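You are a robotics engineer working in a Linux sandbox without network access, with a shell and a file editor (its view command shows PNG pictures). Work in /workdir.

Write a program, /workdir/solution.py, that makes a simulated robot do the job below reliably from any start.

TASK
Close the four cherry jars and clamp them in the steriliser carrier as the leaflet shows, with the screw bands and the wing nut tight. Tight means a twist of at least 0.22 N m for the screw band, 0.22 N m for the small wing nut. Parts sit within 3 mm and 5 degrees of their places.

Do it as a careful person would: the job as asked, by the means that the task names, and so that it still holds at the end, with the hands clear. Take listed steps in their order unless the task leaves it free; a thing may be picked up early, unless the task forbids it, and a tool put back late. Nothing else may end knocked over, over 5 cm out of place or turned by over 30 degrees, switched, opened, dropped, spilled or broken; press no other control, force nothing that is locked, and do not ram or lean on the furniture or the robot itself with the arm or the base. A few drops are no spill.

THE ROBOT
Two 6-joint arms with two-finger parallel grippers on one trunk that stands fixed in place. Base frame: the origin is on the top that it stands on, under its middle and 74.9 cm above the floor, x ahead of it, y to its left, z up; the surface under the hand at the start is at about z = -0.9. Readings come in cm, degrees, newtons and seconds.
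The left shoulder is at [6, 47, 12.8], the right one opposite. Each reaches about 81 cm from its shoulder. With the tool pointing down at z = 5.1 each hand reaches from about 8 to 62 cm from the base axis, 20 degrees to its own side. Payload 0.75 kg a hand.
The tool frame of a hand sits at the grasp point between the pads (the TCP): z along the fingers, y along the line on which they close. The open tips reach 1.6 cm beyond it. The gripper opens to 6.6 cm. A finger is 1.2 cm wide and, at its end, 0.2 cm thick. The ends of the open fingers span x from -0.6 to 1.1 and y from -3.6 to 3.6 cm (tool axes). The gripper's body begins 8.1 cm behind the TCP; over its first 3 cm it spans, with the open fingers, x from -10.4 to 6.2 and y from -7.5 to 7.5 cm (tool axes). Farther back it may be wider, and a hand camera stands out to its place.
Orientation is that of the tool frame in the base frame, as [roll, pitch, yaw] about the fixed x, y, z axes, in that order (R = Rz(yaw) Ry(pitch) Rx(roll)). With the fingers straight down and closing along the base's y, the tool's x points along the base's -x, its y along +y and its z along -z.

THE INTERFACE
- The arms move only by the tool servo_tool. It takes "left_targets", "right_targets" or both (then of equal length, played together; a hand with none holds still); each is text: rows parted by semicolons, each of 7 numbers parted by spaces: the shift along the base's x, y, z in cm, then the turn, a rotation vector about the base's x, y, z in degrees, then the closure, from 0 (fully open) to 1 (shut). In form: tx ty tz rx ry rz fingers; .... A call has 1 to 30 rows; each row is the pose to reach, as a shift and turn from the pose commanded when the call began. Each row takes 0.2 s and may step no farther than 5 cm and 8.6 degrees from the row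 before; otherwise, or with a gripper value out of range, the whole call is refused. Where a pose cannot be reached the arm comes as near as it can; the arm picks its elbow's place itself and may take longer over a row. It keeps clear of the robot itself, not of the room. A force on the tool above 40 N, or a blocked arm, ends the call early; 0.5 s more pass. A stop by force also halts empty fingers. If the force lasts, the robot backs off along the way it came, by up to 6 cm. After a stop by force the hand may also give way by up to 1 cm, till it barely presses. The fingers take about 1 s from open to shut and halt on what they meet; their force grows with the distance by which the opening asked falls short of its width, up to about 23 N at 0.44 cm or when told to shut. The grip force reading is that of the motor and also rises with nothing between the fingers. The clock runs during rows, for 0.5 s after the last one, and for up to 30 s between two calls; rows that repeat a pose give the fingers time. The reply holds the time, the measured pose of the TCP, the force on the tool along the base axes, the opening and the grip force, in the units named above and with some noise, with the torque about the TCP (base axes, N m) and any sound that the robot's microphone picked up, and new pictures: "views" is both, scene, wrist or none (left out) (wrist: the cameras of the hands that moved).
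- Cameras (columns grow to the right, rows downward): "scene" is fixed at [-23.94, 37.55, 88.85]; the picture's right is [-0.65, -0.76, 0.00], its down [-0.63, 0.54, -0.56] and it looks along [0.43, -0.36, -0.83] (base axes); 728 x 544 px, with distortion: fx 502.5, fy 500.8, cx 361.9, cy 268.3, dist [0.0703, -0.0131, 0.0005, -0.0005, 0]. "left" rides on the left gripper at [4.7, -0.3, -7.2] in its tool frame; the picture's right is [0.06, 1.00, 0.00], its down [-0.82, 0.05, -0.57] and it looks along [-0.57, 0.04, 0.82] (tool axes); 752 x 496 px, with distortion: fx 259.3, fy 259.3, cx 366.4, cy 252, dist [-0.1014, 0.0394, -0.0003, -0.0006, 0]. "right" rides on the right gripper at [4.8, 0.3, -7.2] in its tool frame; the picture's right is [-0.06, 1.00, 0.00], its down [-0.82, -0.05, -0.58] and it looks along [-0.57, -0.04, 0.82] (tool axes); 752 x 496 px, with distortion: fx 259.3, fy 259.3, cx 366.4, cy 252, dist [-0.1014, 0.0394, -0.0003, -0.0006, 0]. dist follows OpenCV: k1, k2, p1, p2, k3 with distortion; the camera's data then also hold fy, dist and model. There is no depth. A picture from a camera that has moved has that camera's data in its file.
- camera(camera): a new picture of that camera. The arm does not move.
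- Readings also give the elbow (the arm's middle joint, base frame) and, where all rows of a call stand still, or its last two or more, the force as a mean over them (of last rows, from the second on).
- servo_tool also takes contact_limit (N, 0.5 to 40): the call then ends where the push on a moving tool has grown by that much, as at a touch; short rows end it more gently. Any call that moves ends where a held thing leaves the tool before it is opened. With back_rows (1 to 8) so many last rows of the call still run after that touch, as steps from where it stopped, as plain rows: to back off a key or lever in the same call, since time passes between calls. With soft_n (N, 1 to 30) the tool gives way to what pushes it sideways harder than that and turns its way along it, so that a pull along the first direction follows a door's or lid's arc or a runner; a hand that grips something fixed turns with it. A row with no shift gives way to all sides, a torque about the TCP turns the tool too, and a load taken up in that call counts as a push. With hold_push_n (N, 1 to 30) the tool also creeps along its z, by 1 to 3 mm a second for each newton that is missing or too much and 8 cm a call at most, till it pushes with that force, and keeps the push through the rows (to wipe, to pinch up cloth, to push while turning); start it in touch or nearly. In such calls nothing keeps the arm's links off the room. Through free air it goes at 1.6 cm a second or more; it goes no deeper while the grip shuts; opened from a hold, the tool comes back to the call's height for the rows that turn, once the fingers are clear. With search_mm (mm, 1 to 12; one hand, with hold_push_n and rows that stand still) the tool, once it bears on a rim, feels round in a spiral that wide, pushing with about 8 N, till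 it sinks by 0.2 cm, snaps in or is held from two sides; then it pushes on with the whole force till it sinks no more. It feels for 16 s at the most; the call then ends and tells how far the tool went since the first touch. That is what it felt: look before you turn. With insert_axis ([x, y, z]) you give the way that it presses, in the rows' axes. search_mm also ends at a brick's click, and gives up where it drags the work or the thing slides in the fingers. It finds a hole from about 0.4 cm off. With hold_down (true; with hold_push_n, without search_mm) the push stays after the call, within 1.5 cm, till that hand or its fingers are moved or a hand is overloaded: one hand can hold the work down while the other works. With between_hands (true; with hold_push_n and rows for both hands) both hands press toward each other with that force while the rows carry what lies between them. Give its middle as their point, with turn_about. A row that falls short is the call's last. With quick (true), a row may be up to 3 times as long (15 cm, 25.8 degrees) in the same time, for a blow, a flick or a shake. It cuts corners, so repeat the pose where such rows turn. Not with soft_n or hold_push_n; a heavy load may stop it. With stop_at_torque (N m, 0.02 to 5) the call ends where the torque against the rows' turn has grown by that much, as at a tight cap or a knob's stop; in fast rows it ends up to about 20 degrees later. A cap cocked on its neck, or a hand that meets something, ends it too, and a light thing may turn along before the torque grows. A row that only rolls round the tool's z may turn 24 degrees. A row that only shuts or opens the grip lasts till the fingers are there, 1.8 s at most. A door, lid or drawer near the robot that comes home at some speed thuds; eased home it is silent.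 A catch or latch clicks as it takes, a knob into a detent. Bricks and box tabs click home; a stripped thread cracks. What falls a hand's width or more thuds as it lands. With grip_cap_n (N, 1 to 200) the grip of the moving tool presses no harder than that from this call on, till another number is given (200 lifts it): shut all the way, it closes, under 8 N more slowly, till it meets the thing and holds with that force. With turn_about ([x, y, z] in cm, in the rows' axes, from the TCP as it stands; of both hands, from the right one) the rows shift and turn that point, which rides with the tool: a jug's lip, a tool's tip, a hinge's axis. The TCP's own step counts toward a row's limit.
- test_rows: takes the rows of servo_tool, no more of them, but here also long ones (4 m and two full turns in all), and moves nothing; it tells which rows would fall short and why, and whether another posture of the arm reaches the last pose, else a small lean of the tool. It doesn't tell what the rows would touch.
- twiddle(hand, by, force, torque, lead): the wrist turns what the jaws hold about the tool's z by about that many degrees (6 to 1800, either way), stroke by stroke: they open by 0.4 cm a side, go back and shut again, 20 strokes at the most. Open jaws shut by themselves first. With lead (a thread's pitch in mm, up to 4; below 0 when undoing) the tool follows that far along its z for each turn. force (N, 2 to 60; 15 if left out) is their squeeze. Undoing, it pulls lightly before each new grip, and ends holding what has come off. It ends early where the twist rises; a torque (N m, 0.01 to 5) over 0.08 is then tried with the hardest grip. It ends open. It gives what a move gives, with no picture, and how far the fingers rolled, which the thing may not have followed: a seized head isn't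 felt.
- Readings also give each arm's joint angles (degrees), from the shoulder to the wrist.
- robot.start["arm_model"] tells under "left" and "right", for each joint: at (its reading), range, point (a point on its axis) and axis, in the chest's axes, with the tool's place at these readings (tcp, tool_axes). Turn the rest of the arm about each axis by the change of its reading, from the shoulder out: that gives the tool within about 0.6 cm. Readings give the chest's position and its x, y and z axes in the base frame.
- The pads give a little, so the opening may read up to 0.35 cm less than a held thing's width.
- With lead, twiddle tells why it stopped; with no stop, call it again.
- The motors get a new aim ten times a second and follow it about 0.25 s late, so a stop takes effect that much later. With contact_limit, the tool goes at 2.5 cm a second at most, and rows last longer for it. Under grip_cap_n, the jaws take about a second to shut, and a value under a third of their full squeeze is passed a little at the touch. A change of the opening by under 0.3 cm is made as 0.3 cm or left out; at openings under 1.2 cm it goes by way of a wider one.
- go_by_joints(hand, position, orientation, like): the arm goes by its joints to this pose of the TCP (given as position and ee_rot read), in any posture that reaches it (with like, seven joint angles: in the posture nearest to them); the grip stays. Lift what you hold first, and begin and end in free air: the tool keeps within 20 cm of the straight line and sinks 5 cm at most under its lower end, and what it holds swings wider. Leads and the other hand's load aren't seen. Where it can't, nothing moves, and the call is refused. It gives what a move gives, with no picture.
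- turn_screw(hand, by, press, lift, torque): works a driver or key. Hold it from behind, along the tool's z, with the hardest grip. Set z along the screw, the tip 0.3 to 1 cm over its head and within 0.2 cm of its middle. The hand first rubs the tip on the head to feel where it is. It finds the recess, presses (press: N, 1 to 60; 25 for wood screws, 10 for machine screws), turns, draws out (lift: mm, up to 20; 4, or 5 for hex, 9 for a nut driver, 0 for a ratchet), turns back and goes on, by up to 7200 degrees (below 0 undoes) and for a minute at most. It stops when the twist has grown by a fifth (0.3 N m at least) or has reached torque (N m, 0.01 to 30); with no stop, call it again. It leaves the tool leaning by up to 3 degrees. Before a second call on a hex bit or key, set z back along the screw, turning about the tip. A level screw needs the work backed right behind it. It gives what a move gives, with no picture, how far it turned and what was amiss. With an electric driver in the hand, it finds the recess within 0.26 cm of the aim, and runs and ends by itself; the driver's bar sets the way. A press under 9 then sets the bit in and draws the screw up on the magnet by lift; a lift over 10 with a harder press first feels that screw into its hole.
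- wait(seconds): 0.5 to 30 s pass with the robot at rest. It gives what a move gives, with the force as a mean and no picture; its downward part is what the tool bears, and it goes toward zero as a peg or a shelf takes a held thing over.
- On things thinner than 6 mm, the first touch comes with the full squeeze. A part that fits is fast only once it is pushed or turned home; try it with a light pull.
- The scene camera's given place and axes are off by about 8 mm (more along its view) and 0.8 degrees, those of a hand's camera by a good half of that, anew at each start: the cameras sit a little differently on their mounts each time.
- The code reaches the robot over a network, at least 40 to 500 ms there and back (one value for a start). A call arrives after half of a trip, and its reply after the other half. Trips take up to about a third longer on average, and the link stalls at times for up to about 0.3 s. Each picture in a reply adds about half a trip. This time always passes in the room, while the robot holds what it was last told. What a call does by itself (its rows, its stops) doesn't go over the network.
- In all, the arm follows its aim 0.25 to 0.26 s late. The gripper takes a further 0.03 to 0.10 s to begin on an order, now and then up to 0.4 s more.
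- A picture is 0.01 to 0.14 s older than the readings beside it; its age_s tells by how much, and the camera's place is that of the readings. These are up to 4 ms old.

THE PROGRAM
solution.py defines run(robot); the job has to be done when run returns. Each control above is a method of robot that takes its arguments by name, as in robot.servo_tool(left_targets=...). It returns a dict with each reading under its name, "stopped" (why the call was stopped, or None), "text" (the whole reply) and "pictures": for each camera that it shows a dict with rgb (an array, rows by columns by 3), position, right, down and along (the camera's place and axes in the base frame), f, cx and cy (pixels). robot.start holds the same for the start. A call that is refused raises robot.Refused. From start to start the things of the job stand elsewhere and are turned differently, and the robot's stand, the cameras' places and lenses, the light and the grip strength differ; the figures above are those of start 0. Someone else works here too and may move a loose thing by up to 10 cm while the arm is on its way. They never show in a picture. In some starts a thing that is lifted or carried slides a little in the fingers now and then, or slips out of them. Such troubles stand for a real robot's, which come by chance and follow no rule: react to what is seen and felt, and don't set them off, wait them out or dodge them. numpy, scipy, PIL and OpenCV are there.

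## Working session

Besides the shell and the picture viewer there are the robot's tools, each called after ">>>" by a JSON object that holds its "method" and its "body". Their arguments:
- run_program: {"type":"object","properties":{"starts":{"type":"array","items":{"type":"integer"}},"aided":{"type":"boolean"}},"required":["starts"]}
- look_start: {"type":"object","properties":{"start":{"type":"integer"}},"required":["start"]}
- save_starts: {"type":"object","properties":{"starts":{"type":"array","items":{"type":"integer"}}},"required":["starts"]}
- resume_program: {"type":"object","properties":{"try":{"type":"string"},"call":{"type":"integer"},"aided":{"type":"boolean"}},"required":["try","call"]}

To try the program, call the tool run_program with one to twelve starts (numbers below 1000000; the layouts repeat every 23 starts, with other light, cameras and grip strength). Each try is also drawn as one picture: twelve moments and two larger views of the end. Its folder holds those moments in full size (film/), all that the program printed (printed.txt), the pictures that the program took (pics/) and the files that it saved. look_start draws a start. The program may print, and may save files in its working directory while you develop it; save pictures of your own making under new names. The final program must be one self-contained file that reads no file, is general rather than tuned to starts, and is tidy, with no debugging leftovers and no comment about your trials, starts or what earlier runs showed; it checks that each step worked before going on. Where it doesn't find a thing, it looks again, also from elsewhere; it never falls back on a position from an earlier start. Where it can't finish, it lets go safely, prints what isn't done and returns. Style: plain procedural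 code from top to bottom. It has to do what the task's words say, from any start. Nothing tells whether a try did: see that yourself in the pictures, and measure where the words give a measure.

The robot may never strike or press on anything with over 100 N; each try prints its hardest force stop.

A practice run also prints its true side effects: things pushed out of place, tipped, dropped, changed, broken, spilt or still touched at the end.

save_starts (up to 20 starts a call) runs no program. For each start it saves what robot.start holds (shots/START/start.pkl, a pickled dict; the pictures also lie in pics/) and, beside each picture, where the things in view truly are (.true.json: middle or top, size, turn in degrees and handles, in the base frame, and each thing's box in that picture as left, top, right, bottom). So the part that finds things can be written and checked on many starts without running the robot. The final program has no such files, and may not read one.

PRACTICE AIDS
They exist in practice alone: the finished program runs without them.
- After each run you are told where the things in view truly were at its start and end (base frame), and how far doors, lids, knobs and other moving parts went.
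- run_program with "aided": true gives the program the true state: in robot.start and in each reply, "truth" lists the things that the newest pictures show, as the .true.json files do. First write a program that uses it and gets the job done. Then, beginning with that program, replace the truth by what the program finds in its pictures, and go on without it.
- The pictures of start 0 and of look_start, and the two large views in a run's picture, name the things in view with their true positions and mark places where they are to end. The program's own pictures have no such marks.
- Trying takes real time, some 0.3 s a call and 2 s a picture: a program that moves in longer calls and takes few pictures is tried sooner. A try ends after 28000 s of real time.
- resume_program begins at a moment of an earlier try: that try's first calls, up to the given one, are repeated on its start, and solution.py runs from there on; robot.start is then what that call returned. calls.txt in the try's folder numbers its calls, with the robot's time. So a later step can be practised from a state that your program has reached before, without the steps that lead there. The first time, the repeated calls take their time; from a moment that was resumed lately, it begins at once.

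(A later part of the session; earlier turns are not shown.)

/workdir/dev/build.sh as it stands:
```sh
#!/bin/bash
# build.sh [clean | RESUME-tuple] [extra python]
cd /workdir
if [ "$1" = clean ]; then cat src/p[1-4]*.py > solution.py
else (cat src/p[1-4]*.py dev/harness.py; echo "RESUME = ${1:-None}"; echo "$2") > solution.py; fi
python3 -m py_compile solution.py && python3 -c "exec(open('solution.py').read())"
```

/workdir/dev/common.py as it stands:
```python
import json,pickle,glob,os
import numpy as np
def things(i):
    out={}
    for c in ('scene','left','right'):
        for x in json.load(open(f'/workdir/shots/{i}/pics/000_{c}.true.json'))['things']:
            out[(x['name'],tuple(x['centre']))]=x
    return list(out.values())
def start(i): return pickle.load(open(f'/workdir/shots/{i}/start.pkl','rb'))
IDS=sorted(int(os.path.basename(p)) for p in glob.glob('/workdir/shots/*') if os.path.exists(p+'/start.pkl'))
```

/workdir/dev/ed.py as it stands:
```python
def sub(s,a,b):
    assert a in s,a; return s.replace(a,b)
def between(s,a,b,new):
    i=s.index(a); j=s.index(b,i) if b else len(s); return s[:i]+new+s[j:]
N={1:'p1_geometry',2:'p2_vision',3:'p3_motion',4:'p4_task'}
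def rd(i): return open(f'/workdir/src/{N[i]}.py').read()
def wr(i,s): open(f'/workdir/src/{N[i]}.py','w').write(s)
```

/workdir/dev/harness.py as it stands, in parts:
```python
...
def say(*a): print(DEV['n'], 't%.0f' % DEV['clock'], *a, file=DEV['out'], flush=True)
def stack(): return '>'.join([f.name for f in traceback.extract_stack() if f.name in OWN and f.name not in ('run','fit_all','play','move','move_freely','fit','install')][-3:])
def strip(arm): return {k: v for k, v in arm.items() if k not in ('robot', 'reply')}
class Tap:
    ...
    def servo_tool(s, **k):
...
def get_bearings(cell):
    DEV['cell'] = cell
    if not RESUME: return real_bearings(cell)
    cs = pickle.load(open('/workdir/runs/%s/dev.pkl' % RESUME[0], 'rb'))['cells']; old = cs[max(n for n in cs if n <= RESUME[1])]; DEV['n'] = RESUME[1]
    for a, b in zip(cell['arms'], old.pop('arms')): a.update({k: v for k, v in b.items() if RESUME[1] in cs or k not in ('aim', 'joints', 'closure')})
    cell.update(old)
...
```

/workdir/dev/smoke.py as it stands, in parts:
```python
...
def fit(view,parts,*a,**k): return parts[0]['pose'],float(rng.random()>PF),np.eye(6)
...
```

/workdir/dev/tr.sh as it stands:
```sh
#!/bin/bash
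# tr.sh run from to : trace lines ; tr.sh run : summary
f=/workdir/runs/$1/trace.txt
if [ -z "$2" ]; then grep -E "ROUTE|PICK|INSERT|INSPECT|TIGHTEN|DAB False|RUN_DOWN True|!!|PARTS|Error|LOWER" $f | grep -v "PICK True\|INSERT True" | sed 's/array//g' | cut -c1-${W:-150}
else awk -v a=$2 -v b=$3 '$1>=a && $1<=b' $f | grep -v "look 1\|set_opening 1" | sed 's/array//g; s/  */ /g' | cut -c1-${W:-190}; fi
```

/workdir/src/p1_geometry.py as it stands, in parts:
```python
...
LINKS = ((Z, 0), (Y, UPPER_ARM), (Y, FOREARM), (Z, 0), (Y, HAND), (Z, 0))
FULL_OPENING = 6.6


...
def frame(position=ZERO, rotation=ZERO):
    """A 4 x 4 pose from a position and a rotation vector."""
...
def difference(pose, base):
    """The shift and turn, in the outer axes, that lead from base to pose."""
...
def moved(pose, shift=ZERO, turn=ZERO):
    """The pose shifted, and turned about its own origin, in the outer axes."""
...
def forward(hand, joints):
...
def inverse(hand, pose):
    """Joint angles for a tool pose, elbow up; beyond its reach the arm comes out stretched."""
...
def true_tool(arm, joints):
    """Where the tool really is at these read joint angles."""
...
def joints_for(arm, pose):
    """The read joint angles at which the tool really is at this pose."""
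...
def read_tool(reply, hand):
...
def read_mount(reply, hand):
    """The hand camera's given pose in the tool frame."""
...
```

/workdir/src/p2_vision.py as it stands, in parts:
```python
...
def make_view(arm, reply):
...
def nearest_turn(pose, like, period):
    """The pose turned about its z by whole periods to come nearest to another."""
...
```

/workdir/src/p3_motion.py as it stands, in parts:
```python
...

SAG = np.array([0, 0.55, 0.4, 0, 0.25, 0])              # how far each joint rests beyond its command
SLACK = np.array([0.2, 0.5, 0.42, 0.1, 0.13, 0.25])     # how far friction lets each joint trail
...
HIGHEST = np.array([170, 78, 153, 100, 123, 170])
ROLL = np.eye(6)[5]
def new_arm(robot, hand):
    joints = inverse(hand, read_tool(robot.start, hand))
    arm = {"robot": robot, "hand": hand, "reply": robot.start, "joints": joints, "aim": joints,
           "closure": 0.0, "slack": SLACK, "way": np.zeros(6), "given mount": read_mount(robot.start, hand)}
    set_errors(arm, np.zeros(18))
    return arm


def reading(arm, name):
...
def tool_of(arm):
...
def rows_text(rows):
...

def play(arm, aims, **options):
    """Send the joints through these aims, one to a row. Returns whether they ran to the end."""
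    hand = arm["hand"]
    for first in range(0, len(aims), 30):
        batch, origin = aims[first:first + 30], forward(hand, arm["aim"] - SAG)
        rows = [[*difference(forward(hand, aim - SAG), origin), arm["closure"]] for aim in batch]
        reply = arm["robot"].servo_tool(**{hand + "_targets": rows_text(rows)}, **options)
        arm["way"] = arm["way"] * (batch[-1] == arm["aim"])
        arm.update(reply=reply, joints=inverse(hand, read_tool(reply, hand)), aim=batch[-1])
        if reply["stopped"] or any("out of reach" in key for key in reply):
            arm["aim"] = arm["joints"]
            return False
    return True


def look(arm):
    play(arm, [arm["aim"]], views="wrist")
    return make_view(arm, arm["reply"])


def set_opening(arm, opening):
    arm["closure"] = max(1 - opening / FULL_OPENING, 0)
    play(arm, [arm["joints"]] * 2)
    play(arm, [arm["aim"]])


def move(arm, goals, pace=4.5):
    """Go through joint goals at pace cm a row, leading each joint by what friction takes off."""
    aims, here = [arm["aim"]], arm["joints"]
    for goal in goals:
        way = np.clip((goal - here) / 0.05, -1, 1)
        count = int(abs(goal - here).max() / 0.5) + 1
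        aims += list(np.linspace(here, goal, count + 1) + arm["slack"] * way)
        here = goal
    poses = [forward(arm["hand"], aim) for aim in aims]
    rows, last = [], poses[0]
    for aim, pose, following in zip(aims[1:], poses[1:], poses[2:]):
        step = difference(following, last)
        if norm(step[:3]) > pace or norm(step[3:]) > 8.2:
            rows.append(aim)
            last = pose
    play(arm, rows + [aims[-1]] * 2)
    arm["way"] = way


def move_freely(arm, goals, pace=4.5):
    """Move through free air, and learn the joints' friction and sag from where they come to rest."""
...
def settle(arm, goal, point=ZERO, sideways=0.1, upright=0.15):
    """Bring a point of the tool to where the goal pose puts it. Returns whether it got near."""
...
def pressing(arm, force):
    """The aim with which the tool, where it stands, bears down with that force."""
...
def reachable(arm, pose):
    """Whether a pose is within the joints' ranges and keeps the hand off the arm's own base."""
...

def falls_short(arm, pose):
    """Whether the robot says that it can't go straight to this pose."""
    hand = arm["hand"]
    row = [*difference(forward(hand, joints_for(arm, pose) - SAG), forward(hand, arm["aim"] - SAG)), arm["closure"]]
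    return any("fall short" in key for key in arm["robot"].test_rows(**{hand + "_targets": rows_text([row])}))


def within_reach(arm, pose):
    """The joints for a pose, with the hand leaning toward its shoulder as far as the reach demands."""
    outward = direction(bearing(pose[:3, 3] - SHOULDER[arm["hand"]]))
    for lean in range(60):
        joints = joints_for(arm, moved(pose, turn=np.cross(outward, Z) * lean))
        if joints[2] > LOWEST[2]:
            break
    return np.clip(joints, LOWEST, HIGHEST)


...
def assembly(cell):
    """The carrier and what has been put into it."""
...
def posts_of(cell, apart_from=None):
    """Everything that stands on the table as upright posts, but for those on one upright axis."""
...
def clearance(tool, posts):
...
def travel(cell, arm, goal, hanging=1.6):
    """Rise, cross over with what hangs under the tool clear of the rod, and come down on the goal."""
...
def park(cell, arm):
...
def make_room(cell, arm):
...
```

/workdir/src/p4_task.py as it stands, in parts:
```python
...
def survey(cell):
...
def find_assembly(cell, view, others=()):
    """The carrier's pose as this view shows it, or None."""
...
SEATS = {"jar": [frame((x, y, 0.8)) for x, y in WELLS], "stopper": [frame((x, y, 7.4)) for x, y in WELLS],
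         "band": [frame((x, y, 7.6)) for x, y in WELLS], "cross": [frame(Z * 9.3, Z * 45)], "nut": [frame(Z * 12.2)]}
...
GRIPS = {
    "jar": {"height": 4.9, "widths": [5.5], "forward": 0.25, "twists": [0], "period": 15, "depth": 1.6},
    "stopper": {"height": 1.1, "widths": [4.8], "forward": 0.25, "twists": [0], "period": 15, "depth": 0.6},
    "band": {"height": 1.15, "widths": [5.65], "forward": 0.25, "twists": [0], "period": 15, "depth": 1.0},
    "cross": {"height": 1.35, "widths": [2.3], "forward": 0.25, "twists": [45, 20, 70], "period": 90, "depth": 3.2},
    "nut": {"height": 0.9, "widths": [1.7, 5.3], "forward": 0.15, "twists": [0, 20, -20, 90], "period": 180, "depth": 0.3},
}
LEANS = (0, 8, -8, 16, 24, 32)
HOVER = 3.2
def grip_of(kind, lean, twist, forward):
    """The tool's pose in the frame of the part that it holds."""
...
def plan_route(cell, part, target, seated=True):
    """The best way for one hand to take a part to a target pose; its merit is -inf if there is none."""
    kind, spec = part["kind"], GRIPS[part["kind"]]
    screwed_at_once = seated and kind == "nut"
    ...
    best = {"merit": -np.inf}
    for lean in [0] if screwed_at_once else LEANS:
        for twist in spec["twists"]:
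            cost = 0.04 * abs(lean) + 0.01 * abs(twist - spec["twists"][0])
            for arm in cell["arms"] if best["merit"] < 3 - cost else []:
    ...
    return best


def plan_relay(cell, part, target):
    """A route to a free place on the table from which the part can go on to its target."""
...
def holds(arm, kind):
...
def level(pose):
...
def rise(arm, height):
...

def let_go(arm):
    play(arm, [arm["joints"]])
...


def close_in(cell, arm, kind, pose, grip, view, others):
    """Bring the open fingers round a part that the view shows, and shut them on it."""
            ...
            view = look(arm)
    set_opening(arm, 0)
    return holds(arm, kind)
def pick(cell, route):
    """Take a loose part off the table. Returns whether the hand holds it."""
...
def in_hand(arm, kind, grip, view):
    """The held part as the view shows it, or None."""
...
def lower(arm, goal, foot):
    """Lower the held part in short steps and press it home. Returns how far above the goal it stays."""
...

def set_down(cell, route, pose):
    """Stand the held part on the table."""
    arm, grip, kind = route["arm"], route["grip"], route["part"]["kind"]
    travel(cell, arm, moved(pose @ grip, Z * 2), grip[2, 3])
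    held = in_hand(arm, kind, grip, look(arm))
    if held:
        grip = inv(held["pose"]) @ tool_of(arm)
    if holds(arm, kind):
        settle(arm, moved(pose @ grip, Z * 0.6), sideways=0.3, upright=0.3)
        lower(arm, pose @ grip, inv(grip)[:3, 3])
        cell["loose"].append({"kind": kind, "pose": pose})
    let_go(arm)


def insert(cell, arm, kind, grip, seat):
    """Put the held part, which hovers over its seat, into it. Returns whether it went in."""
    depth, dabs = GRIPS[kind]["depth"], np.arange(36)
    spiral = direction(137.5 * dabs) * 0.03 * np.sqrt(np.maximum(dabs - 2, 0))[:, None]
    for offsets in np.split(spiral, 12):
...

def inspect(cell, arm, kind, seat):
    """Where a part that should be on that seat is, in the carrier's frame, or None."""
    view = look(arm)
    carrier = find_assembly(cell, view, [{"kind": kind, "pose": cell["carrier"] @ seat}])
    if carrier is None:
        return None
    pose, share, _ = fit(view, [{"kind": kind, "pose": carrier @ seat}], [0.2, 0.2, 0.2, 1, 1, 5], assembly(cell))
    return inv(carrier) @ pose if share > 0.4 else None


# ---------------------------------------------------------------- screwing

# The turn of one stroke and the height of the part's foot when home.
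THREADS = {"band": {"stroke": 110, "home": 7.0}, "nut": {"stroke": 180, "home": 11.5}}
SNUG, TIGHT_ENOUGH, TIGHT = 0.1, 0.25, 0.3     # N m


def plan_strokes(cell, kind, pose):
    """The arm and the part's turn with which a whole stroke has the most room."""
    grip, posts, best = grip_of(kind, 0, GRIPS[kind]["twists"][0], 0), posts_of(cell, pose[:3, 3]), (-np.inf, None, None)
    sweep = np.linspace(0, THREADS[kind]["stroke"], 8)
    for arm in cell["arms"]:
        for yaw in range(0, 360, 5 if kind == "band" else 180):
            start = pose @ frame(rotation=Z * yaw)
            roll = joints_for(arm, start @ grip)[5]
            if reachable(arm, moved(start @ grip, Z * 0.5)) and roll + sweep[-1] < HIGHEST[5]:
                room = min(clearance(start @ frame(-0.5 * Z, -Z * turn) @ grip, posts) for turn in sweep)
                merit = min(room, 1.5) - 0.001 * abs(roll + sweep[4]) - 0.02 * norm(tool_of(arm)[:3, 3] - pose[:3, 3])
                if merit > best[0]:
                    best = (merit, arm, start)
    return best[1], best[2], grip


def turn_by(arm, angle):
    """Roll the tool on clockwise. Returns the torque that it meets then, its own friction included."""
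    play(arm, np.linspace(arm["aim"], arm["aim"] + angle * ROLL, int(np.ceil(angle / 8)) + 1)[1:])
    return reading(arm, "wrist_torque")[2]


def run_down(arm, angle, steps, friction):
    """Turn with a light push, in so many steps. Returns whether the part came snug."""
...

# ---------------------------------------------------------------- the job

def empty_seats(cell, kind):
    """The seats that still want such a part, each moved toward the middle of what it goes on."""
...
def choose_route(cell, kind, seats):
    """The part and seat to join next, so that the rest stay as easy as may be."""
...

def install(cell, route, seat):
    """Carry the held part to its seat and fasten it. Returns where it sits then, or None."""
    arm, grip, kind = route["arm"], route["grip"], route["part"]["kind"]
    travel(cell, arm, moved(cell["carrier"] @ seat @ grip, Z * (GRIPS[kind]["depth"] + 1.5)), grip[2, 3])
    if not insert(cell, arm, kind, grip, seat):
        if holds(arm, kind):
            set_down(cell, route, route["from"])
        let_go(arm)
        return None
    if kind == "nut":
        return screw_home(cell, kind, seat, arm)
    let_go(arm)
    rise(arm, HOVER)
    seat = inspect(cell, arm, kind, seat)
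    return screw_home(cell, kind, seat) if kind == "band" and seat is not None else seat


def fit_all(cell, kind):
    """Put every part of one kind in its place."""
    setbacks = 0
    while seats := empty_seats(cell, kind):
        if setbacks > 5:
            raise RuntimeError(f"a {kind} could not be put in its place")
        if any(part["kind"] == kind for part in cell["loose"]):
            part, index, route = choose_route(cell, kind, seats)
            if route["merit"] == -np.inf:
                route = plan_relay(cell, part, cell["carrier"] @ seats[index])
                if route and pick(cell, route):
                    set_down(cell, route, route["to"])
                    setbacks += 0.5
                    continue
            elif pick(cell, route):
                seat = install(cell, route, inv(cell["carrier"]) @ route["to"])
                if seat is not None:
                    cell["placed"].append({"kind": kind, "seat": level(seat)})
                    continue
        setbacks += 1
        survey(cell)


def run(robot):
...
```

```bash
cd /workdir; cat > /tmp/e.py <<'EOF'
exec(open('/workdir/dev/ed.py').read())
s=rd(3)
s=sub(s,'SAG = np.array([0, 0.55, 0.4, 0, 0.25, 0])              #','SAG = np.array([0, 0.7, 0.6, 0, 0.1, 0])                #')
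s=sub(s,'''"joints": joints, "aim": joints,
           "closure": 0.0, "slack": SLACK, "way": np.zeros(6), "given mount": read_mount(robot.start, hand)}''','''"given mount": read_mount(robot.start, hand),
           "joints": joints, "aim": joints, "command": joints - SAG, "closure": 0.0, "slack": SLACK, "way": np.zeros(6)}''')
s=between(s,'def play(','def move(','''def play(arm, aims, **options):
    """Send the joints through these aims, one to a row. Returns whether they ran to the end."""
    hand, sag = arm["hand"], arm["aim"] - arm["command"]
    for first in range(0, len(aims), 30):
        batch, origin = aims[first:first + 30], forward(hand, arm["command"])
        rows = [[*difference(forward(hand, aim - sag), origin), arm["closure"]] for aim in batch]
        reply = arm["robot"].servo_tool(**{hand + "_targets": rows_text(rows)}, **options)
        arm["way"] = arm["way"] * (batch[-1] == arm["aim"])
        arm.update(reply=reply, joints=inverse(hand, read_tool(reply, hand)), aim=batch[-1], command=batch[-1] - sag)
        if reply["stopped"] or any("out of reach" in key for key in reply):
            arm.update(aim=arm["joints"], command=arm["joints"] - SAG)
            return False
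    return True


def head_for(arm, aim):
    """Take the joints' aim straight to another, in as few rows as may be."""
    play(arm, np.linspace(arm["aim"], aim, int(abs(aim - arm["aim"]) @ (2, 2, 1, 1, 1, 1) / 8) + 2)[1:])


def look(arm):
    play(arm, [arm["aim"]], views="wrist")
    return make_view(arm, arm["reply"])


def relax(arm):
    head_for(arm, arm["joints"] + np.clip(arm["aim"] - arm["joints"], -SLACK / 2, SLACK / 2))


def shut(arm):
    arm["closure"] = 1
    relax(arm)
    play(arm, [arm["aim"]] * 2)


def let_go(arm):
    relax(arm)
    arm["closure"] = 0
    play(arm, [arm["aim"]] * 2)


''')
s=between(s,'def falls_short(','def within_reach(','')
s=s.replace('.3f}','.4f}')
wr(3,s)
s=rd(1); s=sub(s,'FULL_OPENING = 6.6\n',''); wr(1,s)
s=rd(4)
s=between(s,'def let_go(','def close_in(','')
s=s.replace('set_opening(arm, 0)','shut(arm)')
s=sub(s,'"twists": [0, 20, -20, 90]','"twists": [-22, 22, 0, 90]')
s=sub(s,'LEANS = (0, 8, -8, 16, 24, 32)','LEANS = (0, 8, -8, 16, 24, -16, 32, -24, 40)')
s=sub(s,'''        for twist in spec["twists"]:
            cost = 0.04 * abs(lean) + 0.01 * abs(twist - spec["twists"][0])''','''        for rank, twist in enumerate(spec["twists"]):
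            cost = 0.04 * abs(lean) + 0.2 * rank''')
s=between(s,'def inspect(','# ---------------------------------------------------------------- the job','''def inspect(cell, arm, kind, seat):
    """Where a part that should be on that seat is, in the carrier's frame, or None."""
    for attempt in range(3):
        if attempt:
            rise(arm, 2)
        view = look(arm)
        carrier = find_assembly(cell, view, [{"kind": kind, "pose": cell["carrier"] @ seat}])
        if carrier is not None:
            guesses = [carrier @ seat @ frame(rotation=Z * yaw) for yaw in (range(0, 180, 10) if kind == "nut" else [0])]
            pose, share, _ = max((fit(view, [{"kind": kind, "pose": guess}], [0.2, 0.2, 0.2, 1, 1, 5], assembly(cell))
                                  for guess in guesses), key=lambda result: result[1])
            if share > 0.4:
                return nearest_turn(inv(carrier) @ pose, seat, 180)
    return None


def sits_on(seen, seat):
    if seen is None:
        return False
    miss = difference(seen, seat)
    return norm(miss[:2]) < 0.45 and abs(miss[2]) < 0.5 and norm(miss[3:5]) < 5


# ---------------------------------------------------------------- screwing

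# The turn of one stroke, the height of the part's foot when home, the push (N) while it runs down
# and at most while it is tightened, and the twist (N m) to aim for.
THREADS = {"band": {"stroke": 110, "home": 7.0, "push": (7, 22), "twist": 0.34},
           "nut": {"stroke": 180, "home": 11.5, "push": (4, 7), "twist": 0.4}}
SNUG, TIGHT = 0.1, 0.26


def plan_strokes(cell, kind, pose):
    """The arm and the part's turn with which a stroke has the most room."""
    grip, posts, best = grip_of(kind, 0, GRIPS[kind]["twists"][0], 0), posts_of(cell, pose[:3, 3]), (-np.inf, None, None)
    sweep = np.linspace(0, 110, 8)
    for arm in cell["arms"]:
        for yaw in range(0, 360, 5 if kind == "band" else 180):
            start = pose @ frame(rotation=Z * yaw)
            roll = joints_for(arm, start @ grip)[5]
            if reachable(arm, moved(start @ grip, Z * 0.5)) and roll + sweep[-1] < HIGHEST[5]:
                room = min(clearance(start @ frame(-0.5 * Z, -Z * turn) @ grip, posts) for turn in sweep)
                merit = min(room, 1.5) - 0.001 * abs(roll + sweep[4]) - 0.02 * norm(tool_of(arm)[:3, 3] - pose[:3, 3])
                merit -= 0.1 * max(42 - joints_for(arm, start @ grip)[2], 0)
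                if merit > best[0]:
                    best = (merit, arm, start)
    return best[1], best[2], grip


def turn_by(arm, angle):
    """Roll the tool on clockwise. Returns the torque that it meets then, its own friction included."""
    head_for(arm, arm["aim"] + min(angle, HIGHEST[5] - arm["aim"][5]) * ROLL)
    return reading(arm, "wrist_torque")[2]


def run_down(arm, thread, steps, friction):
    """Turn by a stroke with a light push, in so many steps. Returns whether the part came snug."""
    head_for(arm, pressing(arm, thread["push"][0]))
    for _ in range(steps):
        if turn_by(arm, thread["stroke"] / steps) > friction + SNUG:
            if np.mean([turn_by(arm, 2) for _ in range(3)]) > friction + SNUG:
                return True
    return False


def tighten(arm, thread, friction):
    """Twist on by small steps, bearing down ever harder so that what is below can't turn along.

    Returns the highest twist that three steps in a row have shown.
    """
    twists, best, height = [0, 0], 0, tool_of(arm)[2, 3]
    for step, aim in enumerate(np.linspace(*(pressing(arm, push) for push in thread["push"]), 20)):
        head_for(arm, aim + 2.5 * step * ROLL)
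        twists.append(reading(arm, "wrist_torque")[2] - friction)
        best = max(best, np.mean(twists[-3:]))
        if best > thread["twist"] or tool_of(arm)[2, 3] < height - 0.4 or (step > 8 and best < SNUG) or arm["reply"]["stopped"]:
            break
    return best


def screw_home(cell, kind, seat):
    """Run a band or the nut down its thread by strokes and tighten it. Returns where it sits then."""
    thread, frictions, twists, snug = THREADS[kind], [0.07], [], False
    arm, pose, grip = plan_strokes(cell, kind, cell["carrier"] @ level(seat))
    if arm is None:
        raise RuntimeError(f"no hand can turn the {kind}")
    make_room(cell, arm)
    over = moved(pose @ grip, Z * HOVER)
    if norm(tool_of(arm)[:3, 3] - over[:3, 3]) > 3:
        travel(cell, arm, over)
    move_freely(arm, [within_reach(arm, over)])
    settle(arm, true_tool(arm, within_reach(arm, moved(pose @ grip, Z * 1.7))), Z * 1.6, upright=0.3)
    seat = inv(cell["carrier"]) @ pose
    for _ in range(30):
        settle(arm, cell["carrier"] @ seat @ grip, sideways=0.2, upright=0.3)
        seen = inspect(cell, arm, kind, seat)
        if not sits_on(seen, seat):
            raise RuntimeError(f"the {kind} has come off its thread")
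        seat = level(seen)
        settle(arm, cell["carrier"] @ seat @ grip @ frame(-X * (0.25 if snug else 0.1)), sideways=0.07)
        shut(arm)
        start, gap = arm["joints"][5], seat[2, 3] - thread["home"]
        if snug:
            twists.append(tighten(arm, thread, np.median(frictions)))
            snug = twists[-1] > SNUG
        else:
            snug = run_down(arm, thread, 7 if gap < 0.3 else 1, np.median(frictions))
        turned = arm["joints"][5] - start
        seat = seat @ frame(rotation=-Z * turned)
        let_go(arm)
        settle(arm, cell["carrier"] @ seat @ grip, sideways=0.15, upright=0.3)
        if twists and gap < 0.35 and max(twists) > max(thread["twist"] - 0.02 * (len(twists) - 1), TIGHT):
            rise(arm, HOVER)
            return inspect(cell, arm, kind, seat)
        back = turned if kind == "band" else 180 * round((arm["joints"][5] + 70) / 180)
        if back:
            seat = seat @ frame(rotation=Z * back)
            move_freely(arm, [arm["joints"] - back * ROLL])
            frictions.append(-reading(arm, "wrist_torque")[2])
    raise RuntimeError(f"the {kind} does not come tight")


''')
s=between(s,'def install(',None,'''def install(cell, route, seat):
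    """Carry the held part to its seat and fasten it. Returns where it sits then, or None."""
    arm, grip, kind = route["arm"], route["grip"], route["part"]["kind"]
    travel(cell, arm, moved(cell["carrier"] @ seat @ grip, Z * (GRIPS[kind]["depth"] + 1.5)), grip[2, 3])
    if not insert(cell, arm, kind, grip, seat):
        set_down(cell, route, route["from"])
        return None
    if kind == "nut":
        start = arm["joints"][5]
        turn_by(arm, THREADS[kind]["stroke"])
        seat = seat @ frame(rotation=Z * (start - arm["joints"][5]))
    let_go(arm)
    rise(arm, HOVER)
    seen = inspect(cell, arm, kind, seat)
    if not sits_on(seen, seat):
        return None
    return screw_home(cell, kind, seen) if kind in THREADS else seen


def fit_all(cell, kind):
    """Put every part of one kind in its place."""
    setbacks = 0
    while seats := empty_seats(cell, kind):
        if setbacks > 5:
            raise RuntimeError(f"a {kind} could not be put in its place")
        if any(part["kind"] == kind for part in cell["loose"]):
            part, index, route = choose_route(cell, kind, seats)
            if route["merit"] == -np.inf:
                route = plan_relay(cell, part, cell["carrier"] @ seats[index])
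                if route and pick(cell, route) and set_down(cell, route, route["to"]):
                    setbacks += 0.5
                    continue
            elif pick(cell, route):
                seat = install(cell, route, inv(cell["carrier"]) @ route["to"])
                if seat is not None:
                    cell["placed"].append({"kind": kind, "seat": level(seat)})
                    setbacks = 0
                    continue
        setbacks += 1
        survey(cell)


def run(robot):
    cell = {"arms": [new_arm(robot, hand) for hand in ("right", "left")], "table": -0.5,
            "loose": [], "placed": [], "mistaken": [], "rounds": 0}
    try:
        get_bearings(cell)
        for kind in SEATS:
            fit_all(cell, kind)
        print("Done: the jars are closed and clamped.")
    except (RuntimeError, robot.Refused) as error:
        missing = [f"{len(empty_seats(cell, kind))} x {kind}" for kind in SEATS if empty_seats(cell, kind)]
        print(f"Not done, as {error}. Still to be fitted:", ", ".join(missing))
    for arm in cell["arms"]:
        let_go(arm)
        park(cell, arm)
''')
s=between(s,'def set_down(','def insert(','''def set_down(cell, route, pose):
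    """Stand the part on the table if the hand still holds it, and let go. Returns whether it stands there."""
    arm, grip, kind = route["arm"], route["grip"], route["part"]["kind"]
    if holds(arm, kind):
        travel(cell, arm, moved(pose @ grip, Z * 2), grip[2, 3])
    arrived = holds(arm, kind)
    if arrived:
        held = in_hand(arm, kind, grip, look(arm))
        if held:
            grip = inv(held["pose"]) @ tool_of(arm)
        settle(arm, moved(pose @ grip, Z * 0.6), sideways=0.3, upright=0.3)
        lower(arm, pose @ grip, inv(grip)[:3, 3])
        cell["loose"].append({"kind": kind, "pose": pose})
    let_go(arm)
    return arrived


''')
wr(4,s)
EOF
python3 /tmp/e.py; sed -i 's/set_opening 1/NOTHING/' dev/tr.sh; sed -i "s/'play','move','move_freely','fit','install')/'play','move','move_freely','fit','install','head_for','relax')/; s/k not in ('aim', 'joints', 'closure')/k not in ('aim', 'joints', 'closure', 'command')/" dev/harness.py; dev/build.sh None ""; cat dev/smoke.py; cd dev; OMP_NUM_THREADS=1 python3 t12.py 11
```

```text
"""runs solution.py against an ideal arm with stubbed vision, to catch plain errors"""
import os,sys; os.chdir('/tmp'); sys.path.insert(0,'/workdir/dev')
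from common import things,start
KIND={'small cherry jar':'jar','glass stopper':'stopper','hold-down cross':'cross','screw band':'band','small wing nut':'nut','steriliser carrier':'carrier','leaflet':'leaflet'}
src=open('/workdir/solution.py').read(); main,_,har=src.partition('# ================= development harness'); exec(main)
st=int(sys.argv[1]); th=things(st); z0=th[0]['foot_top_z'][0]; S={'kind':'jar'}; rng=np.random.default_rng(st); PF=float(sys.argv[2]) if len(sys.argv)>2 else 0
P=[(KIND[t['name']],frame([*t['centre'][:2],z0],Z*t['yaw'])) for t in th]; P=[(k,p@frame(rotation=Z*90)@frame(-9.65*X) if k=='leaflet' else p) for k,p in P]
def fit(view,parts,*a,**k): return parts[0]['pose'],float(rng.random()>PF),np.eye(6)
def spot(kind,*a,**k): return [(.9,p) for k,p in P if k==kind]
def calibrate(arms,views,carrier): return carrier
_fa=fit_all
def fit_all(cell,kind): S['kind']=kind; _fa(cell,kind)
class R:
    Refused=ValueError
    def __init__(s): s.start=start(st); s.r=dict(s.start); s.T={h:read_tool(s.start,h) for h in SIDE}; s.n=0
    def test_rows(s,**k): return {}
    def servo_tool(s,**k):
        s.n+=1
        for h in SIDE:
            if h+'_targets' in k:
                rows=np.array([r.split() for r in k[h+'_targets'].split(';')],float); Ts=[s.T[h]]+[moved(s.T[h],r[:3],r[3:6]) for r in rows]
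                for a,b in zip(Ts,Ts[1:]):
                    d=difference(a,b); assert norm(d[:3])<5 and norm(d[3:])<8.6,d
                s.T[h]=Ts[-1]; q=inverse(h,Ts[-1])+SAG; T=forward(h,np.clip(inverse(h,read_tool(s.r,h)),q-.6*SLACK,q+.6*SLACK)); c=rows[-1,6]
                s.r=dict(s.r,**{h+'_position':T[:3,3],h+'_ee_rot':Rotation.from_matrix(T[:3,:3]).as_euler('xyz',degrees=True),h+'_grip_width':max(6.6*(1-c),GRIPS[S['kind']]['widths'][0]),h+'_wrist_torque':[0,0,(.5 if rng.random()<.8 else 0)*c]},stopped=None,clock=s.r['clock']+.2*len(rows)+.6)
        return s.r
if har: exec('#'+har)
r=R(); run(r); print(r.n,'calls',r.r['clock'])
11  | l0(3.0) l0(3.0) l0(2.9) l0(2.7)  | r0(3.0) r0(2.9) l0(2.8) r8(2.5)  | r0(3.0) r0(2.9) r8(2.5) l8(2.5)  | l0(2.3)  | RELAY[17.5 39. ]>[14.  0.] l16(0.7)  30s
```

```bash
cd /workdir; sed -i "s/^_fa=fit_all/THREADS['band']['home']=7.5; THREADS['nut']['home']=12.1\n_fa=fit_all/" dev/smoke.py; time OMP_NUM_THREADS=1 python3 dev/smoke.py 11
```

```text
Not done, as the band does not come tight. Still to be fitted: 4 x band, 1 x cross, 1 x nut
539 calls 625.2000000000058
real	0m17.588s
user	0m17.383s
sys	0m0.168s
```

```bash
cd /workdir; sed -i "s/^_fa=fit_all/THREADS['band']['push']=THREADS['nut']['push']=(0,0)\n_fa=fit_all/" dev/smoke.py; time OMP_NUM_THREADS=1 python3 dev/smoke.py 11; OMP_NUM_THREADS=1 python3 dev/smoke.py 3 0.1
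```

```text
Not done, as a nut could not be put in its place. Still to be fitted: 1 x nut
646 calls 877.6000000000132
Done: the jars are closed and clamped.
892 calls 1154.200000000013
real	1m4.194s
user	1m3.874s
sys	0m0.300s
```

```bash
cd /workdir; OMP_NUM_THREADS=1 python3 dev/smoke.py 11; grep -A12 "ROUTE nut" /tmp/trace.txt | cut -c1-130 | grep -v "scan" | head -24
```

```text
Not done, as a nut could not be put in its place. Still to be fitted: 1 x nut
646 calls 877.6000000000132
458 t594 ROUTE nut [17.5 39. ] merit -inf cpu 0.3
459 t597   . l pick>travel 11 [17.84 38.43 14.41] tl [-14.    9.1] q5 -0.5 F [0.0, 0.1, -0.6] Tz 0.0 w 6.6 0.0  
460 t597   . l pick>look 1 [17.84 38.43 14.41] tl [-14.    9.1] q5 -0.5 F [0.0, 0.1, -0.6] Tz 0.0 w 6.6 0.0  
460 t597  fit pick>close_in nut [17.5 39.  -0.3] yaw -56 d [0. 0. 0. 0. 0. 0.] share 1.00 
461 t599   . l pick>close_in 5 [18.13 38.46  5.02] tl [-12.9   8.6] q5 -0.7 F [0.0, 0.1, -0.6] Tz 0.0 w 6.6 0.0  
462 t600   . l pick>close_in>look 1 [18.13 38.46  5.02] tl [-12.9   8.6] q5 -0.7 F [0.0, 0.1, -0.6] Tz 0.0 w 6.6 0.0  
462 t600  fit pick>close_in nut [17.5 39.  -0.3] yaw -56 d [0. 0. 0. 0. 0. 0.] share 1.00 
463 t601   . l pick>close_in>settle 2 [17.8  38.79  4.98] tl [-13.3   9. ] q5 -0.7 F [0.0, 0.1, -0.6] Tz 0.0 w 6.6 0.0  
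464 t602   . l pick>close_in>settle 4 [18.   38.66  1.76] tl [-13.    8.8] q5 -0.7 F [0.0, 0.1, -0.6] Tz 0.0 w 6.6 0.0  
465 t603   . l pick>close_in>settle 2 [17.83 38.78  1.82] tl [-13.5   9.1] q5 -0.7 F [0.0, 0.1, -0.6] Tz 0.0 w 6.6 0.0  
466 t604   . l pick>close_in>look 1 [17.83 38.78  1.82] tl [-13.5   9.1] q5 -0.7 F [0.0, 0.1, -0.6] Tz 0.0 w 6.6 0.0  
466 t604  fit pick>close_in nut [17.5 39.  -0.3] yaw -56 d [0. 0. 0. 0. 0. 0.] share 1.00 
467 t605   . l pick>close_in>shut 1 [17.83 38.78  1.82] tl [-13.5   9.1] q5 -0.7 F [0.0, 0.1, -0.6] Tz 0.5 w 1.7 0.0  
--
477 t622 ROUTE nut [14.  0.] merit 1.63 cpu 0.3 left to [27.8  2.7] lean 0 [0.19 0.28 0.34 0.08 0.13 0.18]
478 t628   . l pick>travel 27 [13.91  0.57 14.82] tl [0.9 3.2] q5 -13.1 F [0.0, 0.1, -0.6] Tz 0.0 w 6.6 0.0  
479 t629   . l pick>look 1 [13.91  0.57 14.82] tl [0.9 3.2] q5 -13.1 F [0.0, 0.1, -0.6] Tz 0.0 w 6.6 0.0  
479 t629 PICK False
480 t632   . l make_room>park>travel 13 [28.03 41.93 28.2 ] tl [1.4 0.5] q5 36.3 F [0.0, 0.1, -0.6] Tz 0.0 w 6.6 0.0  
--
504 t664 ROUTE nut [17.5 39. ] merit -inf cpu 0.3
505 t666   . l pick>travel 7 [18.08 38.52 14.45] tl [-13.3   9.2] q5 -1.2 F [0.0, 0.1, -0.6] Tz 0.0 w 6.6 0.0  
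506 t667   . l pick>look 1 [18.08 38.52 14.45] tl [-13.3   9.2] q5 -1.2 F [0.0, 0.1, -0.6] Tz 0.0 w 6.6 0.0  
506 t667  fit pick>close_in nut [17.5 39.  -0.3] yaw -56 d [0. 0. 0. 0. 0. 0.] share 1.00 
```

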